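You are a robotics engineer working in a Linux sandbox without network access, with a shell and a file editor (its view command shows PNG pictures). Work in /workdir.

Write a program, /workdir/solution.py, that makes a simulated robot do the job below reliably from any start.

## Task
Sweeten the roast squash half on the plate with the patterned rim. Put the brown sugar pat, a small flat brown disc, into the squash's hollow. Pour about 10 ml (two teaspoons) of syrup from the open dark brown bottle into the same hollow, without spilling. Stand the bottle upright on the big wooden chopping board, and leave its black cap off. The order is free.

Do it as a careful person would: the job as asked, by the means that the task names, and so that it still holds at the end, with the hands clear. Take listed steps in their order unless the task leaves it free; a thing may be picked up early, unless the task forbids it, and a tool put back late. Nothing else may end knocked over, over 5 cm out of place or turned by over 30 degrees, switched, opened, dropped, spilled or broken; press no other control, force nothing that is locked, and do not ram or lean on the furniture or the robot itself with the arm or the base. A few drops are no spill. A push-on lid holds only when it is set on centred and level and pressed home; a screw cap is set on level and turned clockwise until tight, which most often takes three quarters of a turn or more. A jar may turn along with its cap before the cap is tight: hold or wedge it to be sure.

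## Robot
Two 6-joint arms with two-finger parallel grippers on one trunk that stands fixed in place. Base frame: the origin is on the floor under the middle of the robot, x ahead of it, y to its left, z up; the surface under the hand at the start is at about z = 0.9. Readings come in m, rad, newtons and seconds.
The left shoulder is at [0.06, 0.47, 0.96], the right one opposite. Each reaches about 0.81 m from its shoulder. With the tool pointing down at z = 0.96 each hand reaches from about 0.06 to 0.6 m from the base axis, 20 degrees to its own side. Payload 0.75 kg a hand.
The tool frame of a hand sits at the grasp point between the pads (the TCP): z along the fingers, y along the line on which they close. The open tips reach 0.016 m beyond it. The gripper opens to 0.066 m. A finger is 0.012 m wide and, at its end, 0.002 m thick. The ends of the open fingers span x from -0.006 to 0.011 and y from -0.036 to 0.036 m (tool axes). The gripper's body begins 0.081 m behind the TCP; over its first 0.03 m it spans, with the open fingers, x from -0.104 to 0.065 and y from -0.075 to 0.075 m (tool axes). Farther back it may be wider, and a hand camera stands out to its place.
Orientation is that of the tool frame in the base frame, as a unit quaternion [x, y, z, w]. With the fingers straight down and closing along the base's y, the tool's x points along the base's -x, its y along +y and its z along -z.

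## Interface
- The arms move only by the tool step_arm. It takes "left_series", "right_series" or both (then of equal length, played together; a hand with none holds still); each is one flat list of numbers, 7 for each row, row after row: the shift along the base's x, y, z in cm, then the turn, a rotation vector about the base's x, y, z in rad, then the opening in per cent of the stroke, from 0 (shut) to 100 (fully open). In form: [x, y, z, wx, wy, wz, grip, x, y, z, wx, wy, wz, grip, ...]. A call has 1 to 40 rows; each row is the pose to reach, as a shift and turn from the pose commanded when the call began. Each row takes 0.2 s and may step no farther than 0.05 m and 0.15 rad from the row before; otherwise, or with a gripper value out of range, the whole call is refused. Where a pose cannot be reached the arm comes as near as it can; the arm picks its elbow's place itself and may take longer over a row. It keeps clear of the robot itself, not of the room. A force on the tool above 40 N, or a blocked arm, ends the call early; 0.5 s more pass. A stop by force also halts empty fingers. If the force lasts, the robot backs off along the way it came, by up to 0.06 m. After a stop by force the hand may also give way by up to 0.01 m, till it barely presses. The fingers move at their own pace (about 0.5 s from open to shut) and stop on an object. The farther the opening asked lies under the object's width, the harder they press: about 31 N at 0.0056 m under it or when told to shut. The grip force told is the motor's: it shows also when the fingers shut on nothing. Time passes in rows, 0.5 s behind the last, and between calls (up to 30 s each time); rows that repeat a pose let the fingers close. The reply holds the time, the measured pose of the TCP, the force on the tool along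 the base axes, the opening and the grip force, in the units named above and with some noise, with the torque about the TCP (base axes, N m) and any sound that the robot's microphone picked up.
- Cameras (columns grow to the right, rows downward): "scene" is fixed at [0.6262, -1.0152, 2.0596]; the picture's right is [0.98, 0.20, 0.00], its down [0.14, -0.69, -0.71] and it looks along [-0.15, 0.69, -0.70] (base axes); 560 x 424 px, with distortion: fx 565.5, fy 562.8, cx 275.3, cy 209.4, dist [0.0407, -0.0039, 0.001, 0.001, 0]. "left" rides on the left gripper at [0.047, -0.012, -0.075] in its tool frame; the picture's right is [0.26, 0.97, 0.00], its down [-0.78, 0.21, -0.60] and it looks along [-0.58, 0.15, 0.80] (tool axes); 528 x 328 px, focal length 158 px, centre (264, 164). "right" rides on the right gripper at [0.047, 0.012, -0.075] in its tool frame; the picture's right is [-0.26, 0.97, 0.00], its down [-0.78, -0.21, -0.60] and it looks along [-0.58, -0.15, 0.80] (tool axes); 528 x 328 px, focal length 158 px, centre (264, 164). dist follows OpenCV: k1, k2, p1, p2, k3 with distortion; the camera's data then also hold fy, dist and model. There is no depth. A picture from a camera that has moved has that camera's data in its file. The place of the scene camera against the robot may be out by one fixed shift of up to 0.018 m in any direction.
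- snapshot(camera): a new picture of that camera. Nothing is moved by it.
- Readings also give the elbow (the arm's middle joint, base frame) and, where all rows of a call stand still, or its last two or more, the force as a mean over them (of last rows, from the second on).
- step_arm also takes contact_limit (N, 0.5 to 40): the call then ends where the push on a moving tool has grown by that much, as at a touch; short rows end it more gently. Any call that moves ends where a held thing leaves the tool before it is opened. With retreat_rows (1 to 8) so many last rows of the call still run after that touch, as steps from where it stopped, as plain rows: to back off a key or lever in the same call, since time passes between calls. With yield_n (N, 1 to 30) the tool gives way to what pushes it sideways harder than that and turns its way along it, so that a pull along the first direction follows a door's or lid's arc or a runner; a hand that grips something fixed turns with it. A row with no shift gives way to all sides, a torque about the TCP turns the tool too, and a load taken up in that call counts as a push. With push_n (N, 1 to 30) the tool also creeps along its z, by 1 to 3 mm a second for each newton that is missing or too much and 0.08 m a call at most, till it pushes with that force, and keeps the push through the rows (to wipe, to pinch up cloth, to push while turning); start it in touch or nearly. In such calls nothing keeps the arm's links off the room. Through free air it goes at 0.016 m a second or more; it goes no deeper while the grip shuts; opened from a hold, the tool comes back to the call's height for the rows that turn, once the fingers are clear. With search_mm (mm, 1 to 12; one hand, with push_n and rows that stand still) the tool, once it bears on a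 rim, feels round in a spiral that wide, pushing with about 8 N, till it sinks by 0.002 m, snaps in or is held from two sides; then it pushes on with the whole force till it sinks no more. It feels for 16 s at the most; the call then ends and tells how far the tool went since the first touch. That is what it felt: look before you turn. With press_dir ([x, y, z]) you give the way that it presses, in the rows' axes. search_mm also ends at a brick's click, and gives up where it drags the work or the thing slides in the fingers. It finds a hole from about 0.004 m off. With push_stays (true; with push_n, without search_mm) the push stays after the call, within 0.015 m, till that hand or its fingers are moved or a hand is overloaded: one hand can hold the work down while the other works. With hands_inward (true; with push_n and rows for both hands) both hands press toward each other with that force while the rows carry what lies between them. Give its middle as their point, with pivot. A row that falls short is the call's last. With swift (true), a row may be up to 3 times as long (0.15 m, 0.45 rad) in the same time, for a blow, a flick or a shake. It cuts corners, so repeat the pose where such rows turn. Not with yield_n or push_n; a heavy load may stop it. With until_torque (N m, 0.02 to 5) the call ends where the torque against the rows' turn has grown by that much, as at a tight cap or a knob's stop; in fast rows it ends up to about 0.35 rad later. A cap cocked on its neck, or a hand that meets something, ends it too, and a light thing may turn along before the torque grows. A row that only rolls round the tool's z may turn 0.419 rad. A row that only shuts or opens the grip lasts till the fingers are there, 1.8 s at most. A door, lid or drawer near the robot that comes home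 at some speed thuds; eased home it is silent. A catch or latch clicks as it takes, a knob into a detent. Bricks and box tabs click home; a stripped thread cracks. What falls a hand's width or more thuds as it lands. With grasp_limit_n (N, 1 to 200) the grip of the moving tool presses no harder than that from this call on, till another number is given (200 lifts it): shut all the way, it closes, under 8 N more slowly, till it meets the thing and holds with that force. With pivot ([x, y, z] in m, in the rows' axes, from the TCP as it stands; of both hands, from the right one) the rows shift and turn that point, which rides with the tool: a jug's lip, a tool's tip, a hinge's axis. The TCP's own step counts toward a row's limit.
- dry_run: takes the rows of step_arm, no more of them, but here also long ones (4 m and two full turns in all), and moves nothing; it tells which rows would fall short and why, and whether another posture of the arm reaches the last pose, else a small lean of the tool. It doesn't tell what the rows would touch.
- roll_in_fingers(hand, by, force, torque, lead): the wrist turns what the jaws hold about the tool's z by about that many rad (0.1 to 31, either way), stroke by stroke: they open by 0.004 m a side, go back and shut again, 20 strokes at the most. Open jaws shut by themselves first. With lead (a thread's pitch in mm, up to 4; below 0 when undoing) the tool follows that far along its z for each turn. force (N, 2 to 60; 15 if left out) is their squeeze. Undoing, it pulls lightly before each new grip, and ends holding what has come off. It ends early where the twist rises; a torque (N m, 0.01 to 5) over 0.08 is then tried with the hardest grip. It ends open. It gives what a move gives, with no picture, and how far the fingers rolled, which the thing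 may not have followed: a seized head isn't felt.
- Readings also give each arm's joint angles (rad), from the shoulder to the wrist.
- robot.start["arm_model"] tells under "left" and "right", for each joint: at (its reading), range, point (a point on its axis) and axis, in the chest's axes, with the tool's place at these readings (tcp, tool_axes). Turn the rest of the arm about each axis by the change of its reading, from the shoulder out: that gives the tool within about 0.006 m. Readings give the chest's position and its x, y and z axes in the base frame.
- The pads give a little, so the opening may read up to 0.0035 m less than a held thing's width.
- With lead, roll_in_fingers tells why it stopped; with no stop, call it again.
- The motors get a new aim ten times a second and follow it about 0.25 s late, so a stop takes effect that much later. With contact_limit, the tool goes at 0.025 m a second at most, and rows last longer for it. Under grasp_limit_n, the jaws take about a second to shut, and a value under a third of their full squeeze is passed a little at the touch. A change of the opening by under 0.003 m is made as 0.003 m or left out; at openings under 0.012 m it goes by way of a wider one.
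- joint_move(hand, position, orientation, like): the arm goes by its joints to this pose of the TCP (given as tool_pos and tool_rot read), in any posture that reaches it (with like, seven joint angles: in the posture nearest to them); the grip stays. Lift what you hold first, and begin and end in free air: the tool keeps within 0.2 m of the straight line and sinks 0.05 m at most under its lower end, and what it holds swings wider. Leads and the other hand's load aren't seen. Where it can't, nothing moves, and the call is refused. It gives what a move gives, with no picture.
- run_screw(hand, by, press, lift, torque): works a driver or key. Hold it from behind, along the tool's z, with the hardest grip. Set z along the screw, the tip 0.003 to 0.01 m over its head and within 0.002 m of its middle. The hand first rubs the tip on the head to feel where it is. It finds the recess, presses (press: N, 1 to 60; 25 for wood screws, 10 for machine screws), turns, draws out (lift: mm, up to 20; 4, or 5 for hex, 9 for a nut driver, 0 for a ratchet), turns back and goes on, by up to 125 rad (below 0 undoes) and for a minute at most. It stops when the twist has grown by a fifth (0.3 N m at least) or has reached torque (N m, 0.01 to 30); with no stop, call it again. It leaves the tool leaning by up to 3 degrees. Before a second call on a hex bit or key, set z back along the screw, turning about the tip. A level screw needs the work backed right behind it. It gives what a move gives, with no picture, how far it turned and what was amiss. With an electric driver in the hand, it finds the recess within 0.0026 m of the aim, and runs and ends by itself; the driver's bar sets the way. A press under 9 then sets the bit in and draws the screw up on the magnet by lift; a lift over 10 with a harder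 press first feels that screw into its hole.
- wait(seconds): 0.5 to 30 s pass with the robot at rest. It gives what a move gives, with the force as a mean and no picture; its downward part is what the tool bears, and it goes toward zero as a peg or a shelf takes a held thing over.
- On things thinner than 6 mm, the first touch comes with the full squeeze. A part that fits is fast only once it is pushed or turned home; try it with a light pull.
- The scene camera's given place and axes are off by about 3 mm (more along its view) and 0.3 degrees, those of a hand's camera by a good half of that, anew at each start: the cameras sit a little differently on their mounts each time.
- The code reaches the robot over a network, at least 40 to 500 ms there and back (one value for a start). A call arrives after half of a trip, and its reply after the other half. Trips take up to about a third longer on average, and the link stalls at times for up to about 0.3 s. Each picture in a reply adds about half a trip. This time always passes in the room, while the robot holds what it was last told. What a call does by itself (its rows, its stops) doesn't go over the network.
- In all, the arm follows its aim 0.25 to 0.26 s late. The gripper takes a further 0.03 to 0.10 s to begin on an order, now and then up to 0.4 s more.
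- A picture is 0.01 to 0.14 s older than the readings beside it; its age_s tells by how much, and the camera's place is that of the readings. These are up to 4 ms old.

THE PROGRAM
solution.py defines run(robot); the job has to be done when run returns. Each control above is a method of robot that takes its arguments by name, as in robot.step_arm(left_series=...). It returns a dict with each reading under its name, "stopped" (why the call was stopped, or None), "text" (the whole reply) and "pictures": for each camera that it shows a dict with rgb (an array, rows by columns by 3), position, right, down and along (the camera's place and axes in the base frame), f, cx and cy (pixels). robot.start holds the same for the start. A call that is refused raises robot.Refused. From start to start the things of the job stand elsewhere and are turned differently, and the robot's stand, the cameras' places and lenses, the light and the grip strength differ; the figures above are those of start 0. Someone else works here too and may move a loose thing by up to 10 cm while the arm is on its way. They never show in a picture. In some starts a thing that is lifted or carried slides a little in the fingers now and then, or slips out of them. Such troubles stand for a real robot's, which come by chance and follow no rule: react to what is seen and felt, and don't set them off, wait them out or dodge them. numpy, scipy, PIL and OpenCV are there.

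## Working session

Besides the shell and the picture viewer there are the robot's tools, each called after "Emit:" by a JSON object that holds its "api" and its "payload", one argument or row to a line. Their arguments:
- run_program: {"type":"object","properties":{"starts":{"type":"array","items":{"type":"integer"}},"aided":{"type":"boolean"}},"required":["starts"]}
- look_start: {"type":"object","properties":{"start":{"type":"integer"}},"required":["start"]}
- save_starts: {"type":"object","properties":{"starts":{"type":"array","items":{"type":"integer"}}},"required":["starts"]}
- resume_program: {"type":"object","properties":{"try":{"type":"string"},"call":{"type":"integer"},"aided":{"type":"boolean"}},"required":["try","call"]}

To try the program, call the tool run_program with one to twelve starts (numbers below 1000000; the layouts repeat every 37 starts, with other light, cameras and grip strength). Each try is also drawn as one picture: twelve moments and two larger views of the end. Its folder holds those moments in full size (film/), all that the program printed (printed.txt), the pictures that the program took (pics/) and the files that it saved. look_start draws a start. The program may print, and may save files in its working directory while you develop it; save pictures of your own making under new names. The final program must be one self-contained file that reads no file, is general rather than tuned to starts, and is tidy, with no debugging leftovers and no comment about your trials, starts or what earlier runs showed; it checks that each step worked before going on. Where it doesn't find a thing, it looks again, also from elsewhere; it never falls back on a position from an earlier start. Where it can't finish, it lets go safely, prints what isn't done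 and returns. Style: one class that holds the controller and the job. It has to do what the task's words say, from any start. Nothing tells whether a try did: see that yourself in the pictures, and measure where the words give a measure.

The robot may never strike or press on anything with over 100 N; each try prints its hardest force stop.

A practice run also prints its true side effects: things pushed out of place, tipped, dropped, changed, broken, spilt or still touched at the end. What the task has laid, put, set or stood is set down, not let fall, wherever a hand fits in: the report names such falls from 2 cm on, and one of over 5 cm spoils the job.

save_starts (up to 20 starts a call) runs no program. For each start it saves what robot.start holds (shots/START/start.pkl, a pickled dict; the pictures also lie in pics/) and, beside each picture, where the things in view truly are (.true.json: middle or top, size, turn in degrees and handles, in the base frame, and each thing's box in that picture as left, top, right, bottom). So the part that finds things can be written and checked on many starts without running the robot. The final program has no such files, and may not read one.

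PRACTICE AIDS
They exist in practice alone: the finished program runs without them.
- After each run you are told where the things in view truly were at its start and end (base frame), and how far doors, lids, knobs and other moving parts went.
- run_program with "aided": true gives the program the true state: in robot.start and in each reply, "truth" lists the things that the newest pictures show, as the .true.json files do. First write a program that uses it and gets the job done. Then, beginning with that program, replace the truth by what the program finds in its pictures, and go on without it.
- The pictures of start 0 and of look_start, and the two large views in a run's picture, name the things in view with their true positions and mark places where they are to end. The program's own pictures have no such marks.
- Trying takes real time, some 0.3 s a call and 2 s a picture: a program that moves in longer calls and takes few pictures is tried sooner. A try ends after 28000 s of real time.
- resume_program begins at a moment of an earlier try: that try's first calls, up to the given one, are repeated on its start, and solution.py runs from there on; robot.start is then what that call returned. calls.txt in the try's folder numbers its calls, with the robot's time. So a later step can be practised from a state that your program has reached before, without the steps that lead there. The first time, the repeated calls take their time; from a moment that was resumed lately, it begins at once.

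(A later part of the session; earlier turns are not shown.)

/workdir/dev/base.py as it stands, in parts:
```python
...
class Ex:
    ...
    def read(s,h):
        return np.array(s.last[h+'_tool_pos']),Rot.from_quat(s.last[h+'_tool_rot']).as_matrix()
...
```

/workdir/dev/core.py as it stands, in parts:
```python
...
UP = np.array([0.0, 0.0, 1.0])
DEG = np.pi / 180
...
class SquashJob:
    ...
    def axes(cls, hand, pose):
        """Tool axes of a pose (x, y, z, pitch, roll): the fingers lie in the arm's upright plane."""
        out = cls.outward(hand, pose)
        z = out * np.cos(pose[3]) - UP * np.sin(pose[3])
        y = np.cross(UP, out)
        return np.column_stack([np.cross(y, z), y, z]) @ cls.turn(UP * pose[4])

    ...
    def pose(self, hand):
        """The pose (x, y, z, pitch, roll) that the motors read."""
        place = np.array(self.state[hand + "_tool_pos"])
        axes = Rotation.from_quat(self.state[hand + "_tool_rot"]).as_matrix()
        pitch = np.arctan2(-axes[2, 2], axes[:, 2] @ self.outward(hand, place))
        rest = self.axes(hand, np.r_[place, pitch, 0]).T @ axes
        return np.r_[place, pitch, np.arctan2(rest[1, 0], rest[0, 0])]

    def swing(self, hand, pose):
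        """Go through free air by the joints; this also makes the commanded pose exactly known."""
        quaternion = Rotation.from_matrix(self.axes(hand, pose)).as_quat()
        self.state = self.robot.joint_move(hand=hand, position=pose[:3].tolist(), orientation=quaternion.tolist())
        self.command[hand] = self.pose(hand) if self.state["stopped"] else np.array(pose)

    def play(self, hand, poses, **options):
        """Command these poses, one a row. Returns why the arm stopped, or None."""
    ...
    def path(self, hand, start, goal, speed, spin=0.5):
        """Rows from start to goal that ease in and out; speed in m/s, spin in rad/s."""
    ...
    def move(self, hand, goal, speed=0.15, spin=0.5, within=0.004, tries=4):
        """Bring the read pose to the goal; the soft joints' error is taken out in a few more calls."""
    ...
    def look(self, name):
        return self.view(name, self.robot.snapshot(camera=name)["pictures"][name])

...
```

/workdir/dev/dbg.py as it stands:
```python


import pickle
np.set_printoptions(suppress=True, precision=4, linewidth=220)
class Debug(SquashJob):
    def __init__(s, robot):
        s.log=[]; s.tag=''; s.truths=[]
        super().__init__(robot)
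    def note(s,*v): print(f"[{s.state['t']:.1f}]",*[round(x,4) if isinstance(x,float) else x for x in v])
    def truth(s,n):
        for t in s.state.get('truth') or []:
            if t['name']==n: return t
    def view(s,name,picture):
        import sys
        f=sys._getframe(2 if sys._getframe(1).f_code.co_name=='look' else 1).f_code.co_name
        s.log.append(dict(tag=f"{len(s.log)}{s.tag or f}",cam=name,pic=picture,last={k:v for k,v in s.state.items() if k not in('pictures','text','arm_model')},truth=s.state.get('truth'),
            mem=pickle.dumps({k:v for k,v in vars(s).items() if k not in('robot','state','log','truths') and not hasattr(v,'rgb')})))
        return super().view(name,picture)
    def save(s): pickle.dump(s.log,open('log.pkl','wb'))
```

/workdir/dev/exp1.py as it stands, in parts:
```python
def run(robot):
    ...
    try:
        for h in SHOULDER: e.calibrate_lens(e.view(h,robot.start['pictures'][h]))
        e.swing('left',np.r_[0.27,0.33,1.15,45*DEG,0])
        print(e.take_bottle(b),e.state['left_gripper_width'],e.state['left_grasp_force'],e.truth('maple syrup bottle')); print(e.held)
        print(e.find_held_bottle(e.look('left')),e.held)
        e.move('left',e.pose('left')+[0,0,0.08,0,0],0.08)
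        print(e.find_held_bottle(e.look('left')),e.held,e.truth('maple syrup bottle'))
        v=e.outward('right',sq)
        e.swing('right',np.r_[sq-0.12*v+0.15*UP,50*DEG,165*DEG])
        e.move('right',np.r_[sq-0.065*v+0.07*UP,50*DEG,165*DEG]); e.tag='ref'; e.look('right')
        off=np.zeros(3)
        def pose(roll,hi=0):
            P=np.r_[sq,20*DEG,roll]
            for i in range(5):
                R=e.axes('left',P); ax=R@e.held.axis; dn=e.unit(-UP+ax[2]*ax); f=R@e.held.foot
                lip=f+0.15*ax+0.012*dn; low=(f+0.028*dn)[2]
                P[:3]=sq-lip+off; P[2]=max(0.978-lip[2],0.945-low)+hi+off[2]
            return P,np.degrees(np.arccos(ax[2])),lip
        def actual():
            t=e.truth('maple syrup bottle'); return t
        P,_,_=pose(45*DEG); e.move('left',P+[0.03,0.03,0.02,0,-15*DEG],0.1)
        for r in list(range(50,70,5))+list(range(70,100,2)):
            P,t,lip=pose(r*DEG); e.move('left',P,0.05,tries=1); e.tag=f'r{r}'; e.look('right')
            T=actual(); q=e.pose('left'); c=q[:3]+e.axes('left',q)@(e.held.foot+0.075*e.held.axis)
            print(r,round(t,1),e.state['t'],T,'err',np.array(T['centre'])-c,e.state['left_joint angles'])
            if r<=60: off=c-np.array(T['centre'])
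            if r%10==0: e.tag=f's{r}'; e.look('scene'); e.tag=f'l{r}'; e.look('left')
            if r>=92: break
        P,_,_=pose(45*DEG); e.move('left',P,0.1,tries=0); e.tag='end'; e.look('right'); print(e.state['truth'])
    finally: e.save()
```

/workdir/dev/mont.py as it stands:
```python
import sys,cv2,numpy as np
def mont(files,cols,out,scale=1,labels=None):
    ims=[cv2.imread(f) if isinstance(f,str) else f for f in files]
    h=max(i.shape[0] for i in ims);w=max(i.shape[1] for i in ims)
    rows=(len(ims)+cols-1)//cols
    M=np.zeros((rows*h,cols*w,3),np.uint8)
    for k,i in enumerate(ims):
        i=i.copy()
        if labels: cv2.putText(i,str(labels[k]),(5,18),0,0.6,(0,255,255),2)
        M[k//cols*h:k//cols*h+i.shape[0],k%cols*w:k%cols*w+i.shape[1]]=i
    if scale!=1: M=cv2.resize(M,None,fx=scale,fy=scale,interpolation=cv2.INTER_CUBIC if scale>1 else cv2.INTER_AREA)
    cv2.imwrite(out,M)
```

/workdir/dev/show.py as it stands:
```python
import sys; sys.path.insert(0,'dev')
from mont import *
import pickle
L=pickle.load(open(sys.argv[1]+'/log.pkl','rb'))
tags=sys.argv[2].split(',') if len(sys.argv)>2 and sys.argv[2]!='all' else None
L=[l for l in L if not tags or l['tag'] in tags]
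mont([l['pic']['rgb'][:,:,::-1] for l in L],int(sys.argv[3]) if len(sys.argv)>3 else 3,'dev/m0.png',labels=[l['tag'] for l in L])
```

```bash
cd /workdir; head -n -1 runs/005_start0/printed.txt | sed "s/'name': 'maple syrup bottle', //; s/'size': \[0.056, 0.056, 0.15\], //" | cut -c1-250; python3 dev/show.py runs/005_start0 all 6; python3 -c "
import cv2; im=cv2.imread('dev/m0.png'); cv2.imwrite('dev/m0.png',cv2.resize(im,None,fx=0.58,fy=0.58,interpolation=cv2.INTER_AREA))"
```

```text
[6.9] bottle 0 [0.4316 0.1179 0.8962] [0.0014 0.01   0.0027] 0.0082 [-0.5354  1.5     0.    ]
[9.7] bottle 1 [0.4272 0.1123 0.9003] [ 0.004   0.005  -0.0049] 0.0064 [-1.0803  1.435   0.    ]
[11.8] bottle 2 [0.428  0.1142 0.9001] [-0.0007 -0.0016  0.0006] 0.0016 [-0.6745  1.4751  0.    ]
[14.4] bottle 3 [0.4284 0.1161 0.9003] [ 0.0011 -0.0018 -0.0005] 0.0005 [-0.8     1.3429  0.    ]
[17.1] bottle 4 [0.4281 0.1164 0.9005] [ 0.0004  0.0001 -0.0002] 0.0003 [-0.7352  1.4419  0.    ]
True 0.0515 31.5 {'centre': [0.435, 0.13, 0.975], 'yaw': -26.0, 'tilt': 0, 'foot_top_z': [0.9, 1.05]}
namespace(foot=array([ 0.0623, -0.    ,  0.0183]), axis=array([-0.9392, -0.0016, -0.3432]))
False namespace(foot=array([ 0.0623, -0.    ,  0.0183]), axis=array([-0.9392, -0.0016, -0.3432]))
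True namespace(foot=array([0.0624, 0.0001, 0.0192]), axis=array([-0.928 ,  0.0004, -0.3726])) {'centre': [0.434, 0.127, 1.056], 'yaw': -27.0, 'tilt': 1, 'foot_top_z': [0.98, 1.131]}
50 46.5 33.9 {'centre': [0.475, -0.061, 1.016], 'yaw': -56.0, 'tilt': 45, 'foot_top_z': [0.94, 1.092]} err [0.0081 0.0116 0.0008] [0.922, 0.581, 0.0, 1.328, -0.227, 0.019, -0.646]
55 51.1 35.3 {'centre': [0.47, -0.072, 1.014], 'yaw': -59.0, 'tilt': 49, 'foot_top_z': [0.941, 1.087]} err [0.0083 0.0116 0.0011] [0.935, 0.606, 0.0, 1.3, -0.276, 0.014, -0.679]
60 55.7 36.4 {'centre': [0.472, -0.075, 1.01], 'yaw': -61.0, 'tilt': 54, 'foot_top_z': [0.941, 1.079]} err [0.009  0.0115 0.0007] [0.935, 0.62, 0.0, 1.286, -0.323, 0.012, -0.724]
65 60.2 37.8 {'centre': [0.476, -0.073, 1.008], 'yaw': -63.0, 'tilt': 59, 'foot_top_z': [0.943, 1.073]} err [0.0098 0.0121 0.0009] [0.93, 0.627, 0.0, 1.283, -0.375, 0.009, -0.763]
70 64.8 38.9 {'centre': [0.478, -0.073, 1.002], 'yaw': -65.0, 'tilt': 63, 'foot_top_z': [0.941, 1.063]} err [0.009  0.0114 0.0014] [0.927, 0.637, 0.0, 1.278, -0.407, 0.01, -0.812]
72 66.6 40.1 {'centre': [0.48, -0.074, 1.001], 'yaw': -66.0, 'tilt': 65, 'foot_top_z': [0.942, 1.059]} err [0.0099 0.0116 0.0016] [0.925, 0.646, 0.0, 1.272, -0.429, 0.002, -0.827]
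74 68.4 41.0 {'centre': [0.48, -0.074, 1.001], 'yaw': -66.0, 'tilt': 67, 'foot_top_z': [0.944, 1.057]} err [0.0098 0.0115 0.0018] [0.925, 0.646, 0.0, 1.271, -0.443, 0.002, -0.852]
76 70.2 41.9 {'centre': [0.481, -0.073, 0.998], 'yaw': -67.0, 'tilt': 69, 'foot_top_z': [0.944, 1.053]} err [0.0098 0.0123 0.0015] [0.923, 0.649, 0.0, 1.271, -0.452, 0.0, -0.878]
78 72.0 42.9 {'centre': [0.482, -0.074, 0.995], 'yaw': -68.0, 'tilt': 71, 'foot_top_z': [0.943, 1.047]} err [0.0099 0.0117 0.0015] [0.922, 0.656, 0.0, 1.269, -0.452, -0.005, -0.918]
80 73.8 43.8 {'centre': [0.483, -0.075, 0.994], 'yaw': -68.0, 'tilt': 72, 'foot_top_z': [0.944, 1.044]} err [0.0101 0.0116 0.0021] [0.922, 0.663, 0.0, 1.262, -0.443, -0.005, -0.955]
82 75.6 45.0 {'centre': [0.483, -0.073, 0.993], 'yaw': -71.0, 'tilt': 74, 'foot_top_z': [0.944, 1.041]} err [0.0101 0.0136 0.0026] [0.922, 0.667, 0.0, 1.26, -0.44, -0.007, -0.991]
84 77.4 46.1 {'centre': [0.483, -0.074, 0.989], 'yaw': -71.0, 'tilt': 76, 'foot_top_z': [0.943, 1.036]} err [0.0097 0.0133 0.0022] [0.922, 0.674, 0.0, 1.258, -0.408, -0.009, -1.065]
86 79.1 47.0 {'centre': [0.484, -0.075, 0.99], 'yaw': -72.0, 'tilt': 78, 'foot_top_z': [0.945, 1.035]} err [0.0098 0.0138 0.0028] [0.922, 0.677, 0.0, 1.25, -0.391, -0.01, -1.108]
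88 80.9 48.0 {'centre': [0.484, -0.075, 0.986], 'yaw': -72.0, 'tilt': 80, 'foot_top_z': [0.943, 1.03]} err [0.0095 0.0139 0.0026] [0.922, 0.684, 0.0, 1.248, -0.382, -0.01, -1.152]
90 82.7 48.9 {'centre': [0.484, -0.076, 0.985], 'yaw': -73.0, 'tilt': 82, 'foot_top_z': [0.944, 1.026]} err [0.01   0.0138 0.0028] [0.922, 0.688, 0.0, 1.248, -0.344, -0.019, -1.232]
92 84.4 50.1 {'centre': [0.484, -0.078, 0.984], 'yaw': -74.0, 'tilt': 83, 'foot_top_z': [0.945, 1.023]} err [0.0103 0.0132 0.0031] [0.923, 0.693, 0.0, 1.243, -0.288, -0.021, -1.316]
```

View /workdir/dev/m0.png

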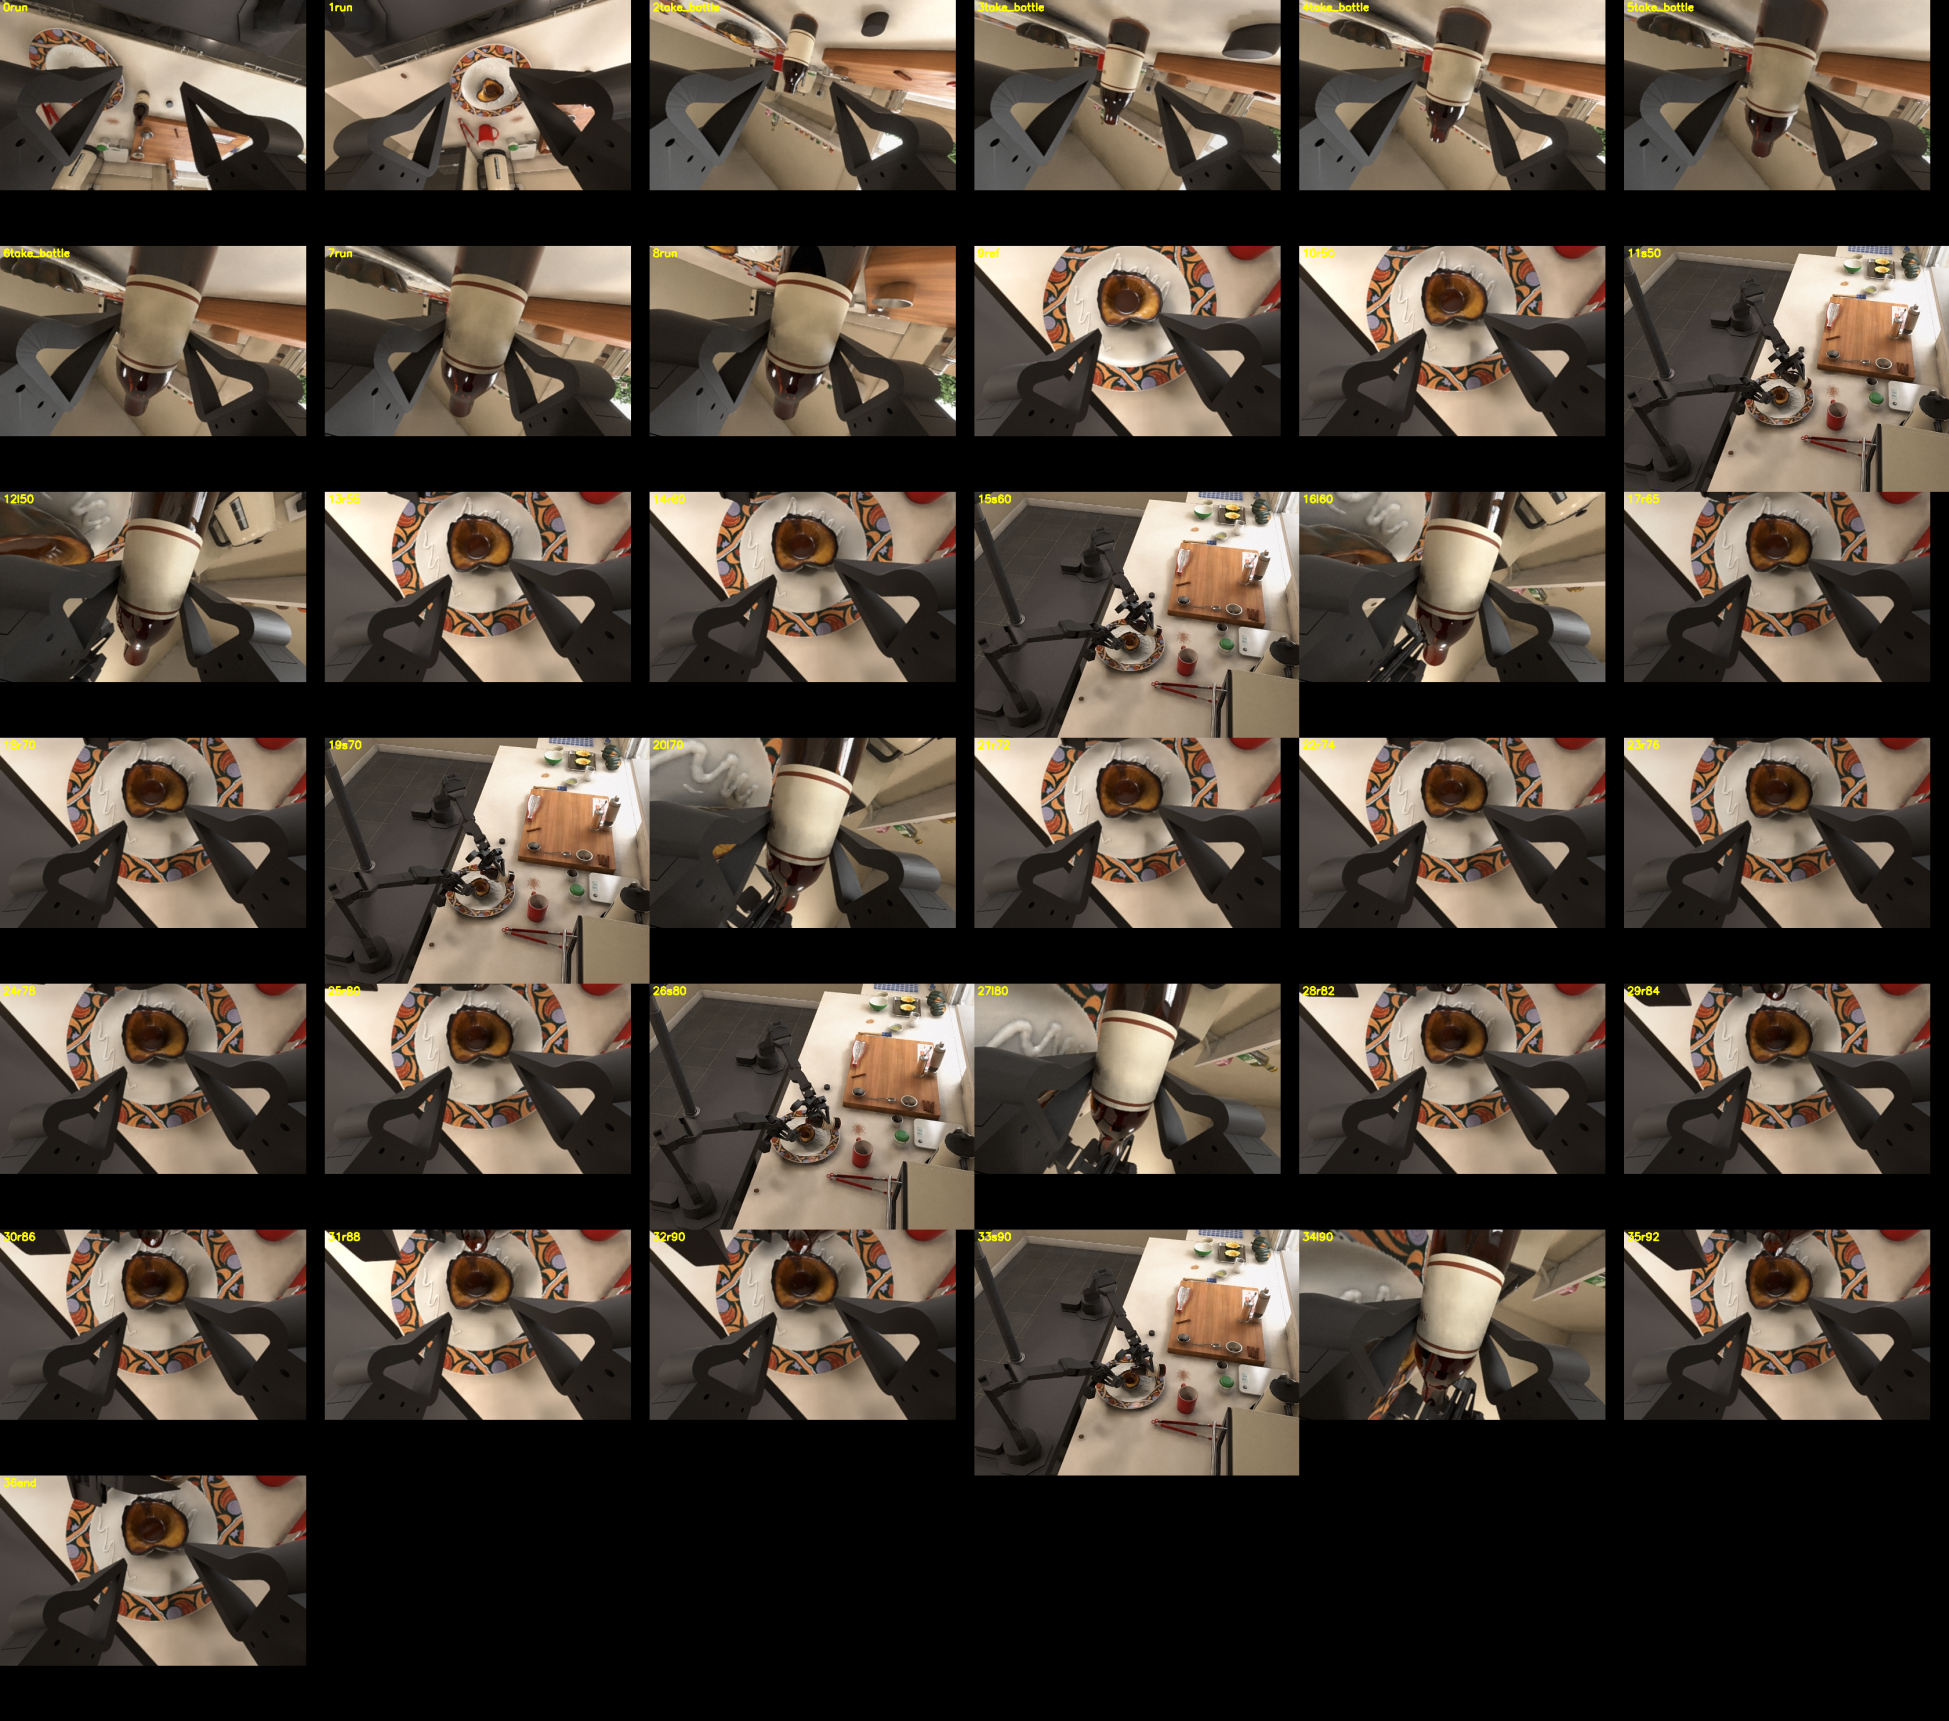

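```bash
cd /workdir; cat > dev/zoom.py <<'E'
import sys; sys.path.insert(0,'dev')
from mont import *
import pickle
L=pickle.load(open(sys.argv[1]+'/log.pkl','rb'))
ids=[int(i) for i in sys.argv[2].split(',')]; x,y,w,h,k,cols=[float(v) for v in sys.argv[3].split(',')]; x,y,w,h=map(int,(x,y,w,h)); g=float(sys.argv[4]) if len(sys.argv)>4 else 0.7
mont([cv2.resize((255*(L[i]['pic']['rgb'][y:y+h,x:x+w,::-1]/255.)**g).astype(np.uint8),None,fx=k,fy=k,interpolation=cv2.INTER_CUBIC) for i in ids],int(cols),'dev/m0.png',labels=[L[i]['tag'] for i in ids])
E
python3 dev/zoom.py runs/005_start0 9,29,31,32,35,36 195,0,130,140,4,3
```

```text
(no output)
```

View /workdir/dev/m0.png

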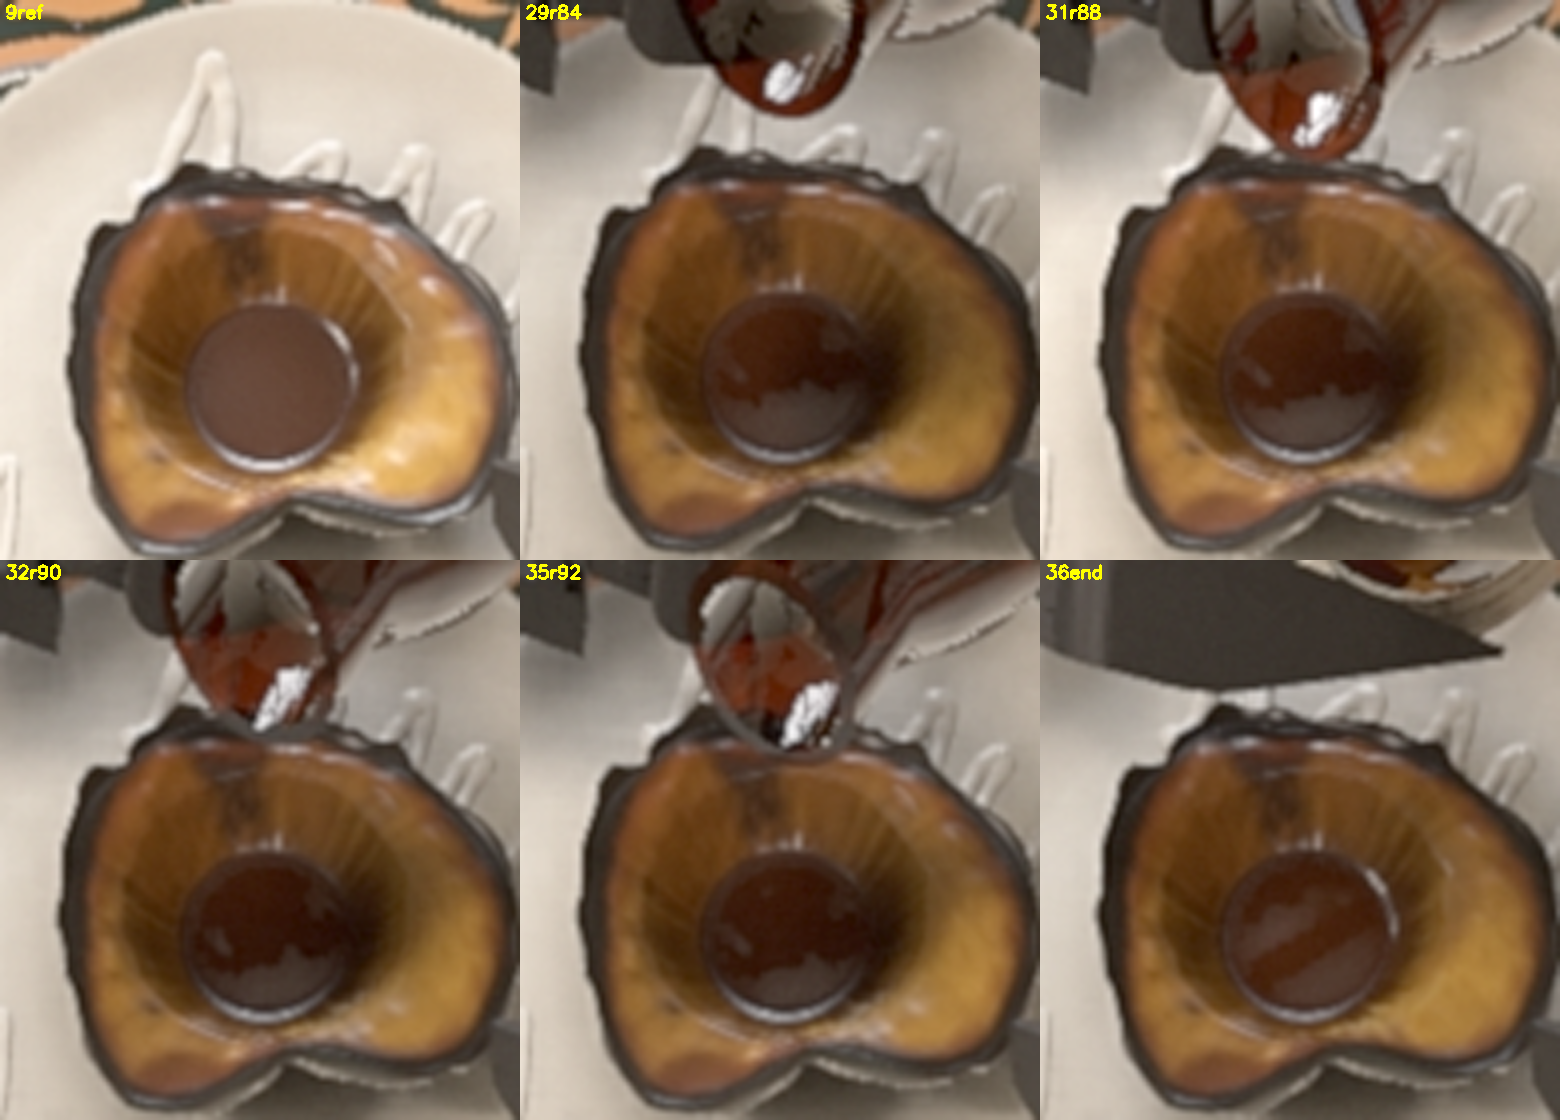

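```bash
cd /workdir; python3 - <<'E'
s=open('dev/exp1.py').read()
s=s.replace("e.swing('right',np.r_[sq-0.12*v+0.15*UP,50*DEG,165*DEG])","e.swing('right',np.r_[sq-0.12*v+0.15*UP,40*DEG,165*DEG])")
s=s.replace("np.r_[sq-0.065*v+0.07*UP,50*DEG,165*DEG]","np.r_[sq-0.058*v+0.066*UP,32*DEG,165*DEG]")
a=s.index("        for r in list(range(50"); b=s.index("    finally")
s=s[:a]+'''        for r in [50,60,70,80,85,88]:
            P,t,lip=pose(r*DEG); e.move('left',P,0.05,tries=2)
            if r in(60,80):
                e.tag=f'r{r}'; e.look('right')
                T=actual(); q=e.pose('left'); c=q[:3]+e.axes('left',q)@(e.held.foot+0.075*e.held.axis); off=c-np.array(T['centre'])
        for r in np.arange(90,100.1,1):
            P,t,lip=pose(r*DEG); C=e.command['left']+P-pose((r-(2 if r==90 else 1))*DEG)[0]; e.play('left',[C])
            for k in range(2):
                e.tag=f'r{r}_{k}'; e.look('right'); T=actual()
                print(r,round(t,1),e.state['t'],T['tilt'],T['centre'],T['foot_top_z'],e.pose('left')[3:]/DEG,e.truth('squash'))
                if k==0: e.state=robot.wait(seconds=1)
        e.tag='s'; e.look('scene')
        e.play('left',[e.command['left']+[0,0,0.002*k,0,-3*DEG*k] for k in range(1,7)]); e.tag='end'; e.look('right')
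        e.state=robot.wait(seconds=3); e.look('right'); e.look('scene')
'''+s[b:]
open('dev/exp1.py','w').write(s)
E
cat dev/core.py dev/dbg.py dev/exp1.py > solution.py
```

```text
(no output)
```

Emit:
{"api": "run_program", "payload": {
  "starts": [0],
  "aided": true
}}

```text
start 0: the program ran to its end; ended at 79 s after 91 calls; force stops 0; side effects: syrup bottle tipped; syrup bottle is still touched; picture: runs/006_start0/film.png
truly, at the start (base frame, m): brown sugar pat middle [0.281, -0.401, 0.905], turned -172.0 degrees; squash top [0.41, -0.1, 0.919], turned -90.0 degrees; maple syrup bottle middle [0.435, 0.129, 0.975], turned -25.0 degrees; roast squash half middle [0.406, -0.107, 0.927], turned -90.0 degrees; butcher block board middle [0.774, 0.433, 0.919], turned -90.0 degrees; patterned plate middle [0.41, -0.1, 0.913], turned -90.0 degrees; syrup bottle cap middle [0.45, 0.25, 0.909], turned -90.0 degrees; steel vanilla cup middle [0.615, 0.182, 0.953], turned -90.0 degrees; mug middle [0.66, -0.16, 0.947], turned 110.0 degrees
truly, at the end (base frame, m): brown sugar pat middle [0.281, -0.401, 0.905], turned -172.0 degrees; squash top [0.41, -0.1, 0.919], turned -90.0 degrees; maple syrup bottle middle [0.481, -0.087, 0.994], turned -73.0 degrees; roast squash half middle [0.406, -0.107, 0.927], turned -90.0 degrees; butcher block board middle [0.774, 0.433, 0.919], turned -90.0 degrees; patterned plate middle [0.41, -0.1, 0.913], turned -90.0 degrees; mug middle [0.66, -0.16, 0.947], turned 110.0 degrees; tongs middle [0.686, -0.27, 0.915], turned 0.0 degrees; steel vanilla cup middle [0.615, 0.182, 0.953], turned -90.0 degrees; dial middle [0.825, -0.045, 0.948], turned to 0.0 degrees (shut 0.0, open 355.0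); kitchen timer middle [0.825, -0.045, 0.917], turned -90.0 degrees; syrup bottle cap middle [0.45, 0.25, 0.909], turned -90.0 degrees; steel peppercorn cup middle [0.805, 0.06, 0.923], turned -90.0 degrees; tasting spoon middle [0.73, 0.178, 0.945], turned 3.0 degrees; kitchen scale tare button middle [0.909, -0.03, 0.919], slid to -0.0 (shut 0.0, open 0.002)
truly, parts that move: dial turns from 0 (shut) to 355 (open) degrees: 0 at the start, 0 to 0 on the way, 0 at the end; top baking cabinet drawer slides from 0 (shut) to 475 (open) mm: 0 at the start, 0 to 0 on the way, 0 at the end; kitchen scale tare button slides from 0 (shut) to 2 (open) mm: -0 at the start, -0 to -0 on the way, -0 at the end
0.948, 1.02] [19.7518 93.0963] {'name': 'squash', 'top': [0.41, -0.1, 0.919], 'size': [0.032, 0.032], 'yaw': -90.0}
93.0 86.1 54.0 84 [0.482, -0.081, 0.985] [0.948, 1.021] [19.6449 93.161 ] {'name': 'squash', 'top': [0.41, -0.1, 0.919], 'size': [0.032, 0.032], 'yaw': -90.0}
94.0 87.0 54.9 85 [0.483, -0.081, 0.984] [0.949, 1.019] [19.8474 94.0685] {'name': 'squash', 'top': [0.41, -0.1, 0.919], 'size': [0.032, 0.032], 'yaw': -90.0}
94.0 87.0 56.6 85 [0.483, -0.081, 0.984] [0.95, 1.019] [19.8474 94.062 ] {'name': 'squash', 'top': [0.41, -0.1, 0.919], 'size': [0.032, 0.032], 'yaw': -90.0}
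95.0 87.9 57.5 85 [0.483, -0.081, 0.984] [0.95, 1.018] [19.8809 94.8597] {'name': 'squash', 'top': [0.41, -0.1, 0.919], 'size': [0.032, 0.032], 'yaw': -90.0}
95.0 87.9 59.2 85 [0.482, -0.081, 0.984] [0.95, 1.018] [19.8809 94.8526] {'name': 'squash', 'top': [0.41, -0.1, 0.919], 'size': [0.032, 0.032], 'yaw': -90.0}
96.0 88.8 60.1 86 [0.482, -0.082, 0.986] [0.953, 1.019] [20.0119 95.9882] {'name': 'squash', 'top': [0.41, -0.1, 0.919], 'size': [0.032, 0.032], 'yaw': -90.0}
96.0 88.8 61.9 86 [0.482, -0.082, 0.986] [0.953, 1.019] [20.0119 95.9833] {'name': 'squash', 'top': [0.41, -0.1, 0.919], 'size': [0.032, 0.032], 'yaw': -90.0}
97.0 89.6 62.8 87 [0.482, -0.083, 0.986] [0.954, 1.018] [20.1114 97.0382] {'name': 'squash', 'top': [0.41, -0.1, 0.919], 'size': [0.032, 0.032], 'yaw': -90.0}
97.0 89.6 64.5 87 [0.482, -0.083, 0.987] [0.955, 1.02] [20.0242 96.9972] {'name': 'squash', 'top': [0.41, -0.1, 0.919], 'size': [0.032, 0.032], 'yaw': -90.0}
98.0 90.5 65.5 88 [0.482, -0.083, 0.987] [0.955, 1.019] [20.3765 97.8032] {'name': 'squash', 'top': [0.41, -0.1, 0.919], 'size': [0.032, 0.032], 'yaw': -90.0}
98.0 90.5 67.2 88 [0.482, -0.084, 0.987] [0.956, 1.019] [20.1744 97.903 ] {'name': 'squash', 'top': [0.41, -0.1, 0.919], 'size': [0.032, 0.032], 'yaw': -90.0}
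99.0 91.4 68.1 89 [0.482, -0.084, 0.988] [0.958, 1.019] [19.999 98.946] {'name': 'squash', 'top': [0.41, -0.1, 0.919], 'size': [0.032, 0.032], 'yaw': -90.0}
99.0 91.4 69.9 89 [0.482, -0.085, 0.989] [0.959, 1.019] [19.9316 99.184 ] {'name': 'squash', 'top': [0.41, -0.1, 0.919], 'size': [0.032, 0.032], 'yaw': -90.0}
100.0 92.3 70.8 90 [0.482, -0.085, 0.989] [0.959, 1.018] [ 20.2305 100.1419] {'name': 'squash', 'top': [0.41, -0.1, 0.919], 'size': [0.032, 0.032], 'yaw': -90.0}
100.0 92.3 72.6 90 [0.482, -0.085, 0.989] [0.96, 1.019] [ 20.1934 100.1975] {'name': 'squash', 'top': [0.41, -0.1, 0.919], 'size': [0.032, 0.032], 'yaw': -90.0}
```

```bash
cd /workdir; python3 dev/zoom.py runs/006_start0 11,12,14,16,17,18,19,20,21,22,23,24,25,26,27,29,31,33,35,36 205,0,110,150,3,5
```

```text
(no output)
```

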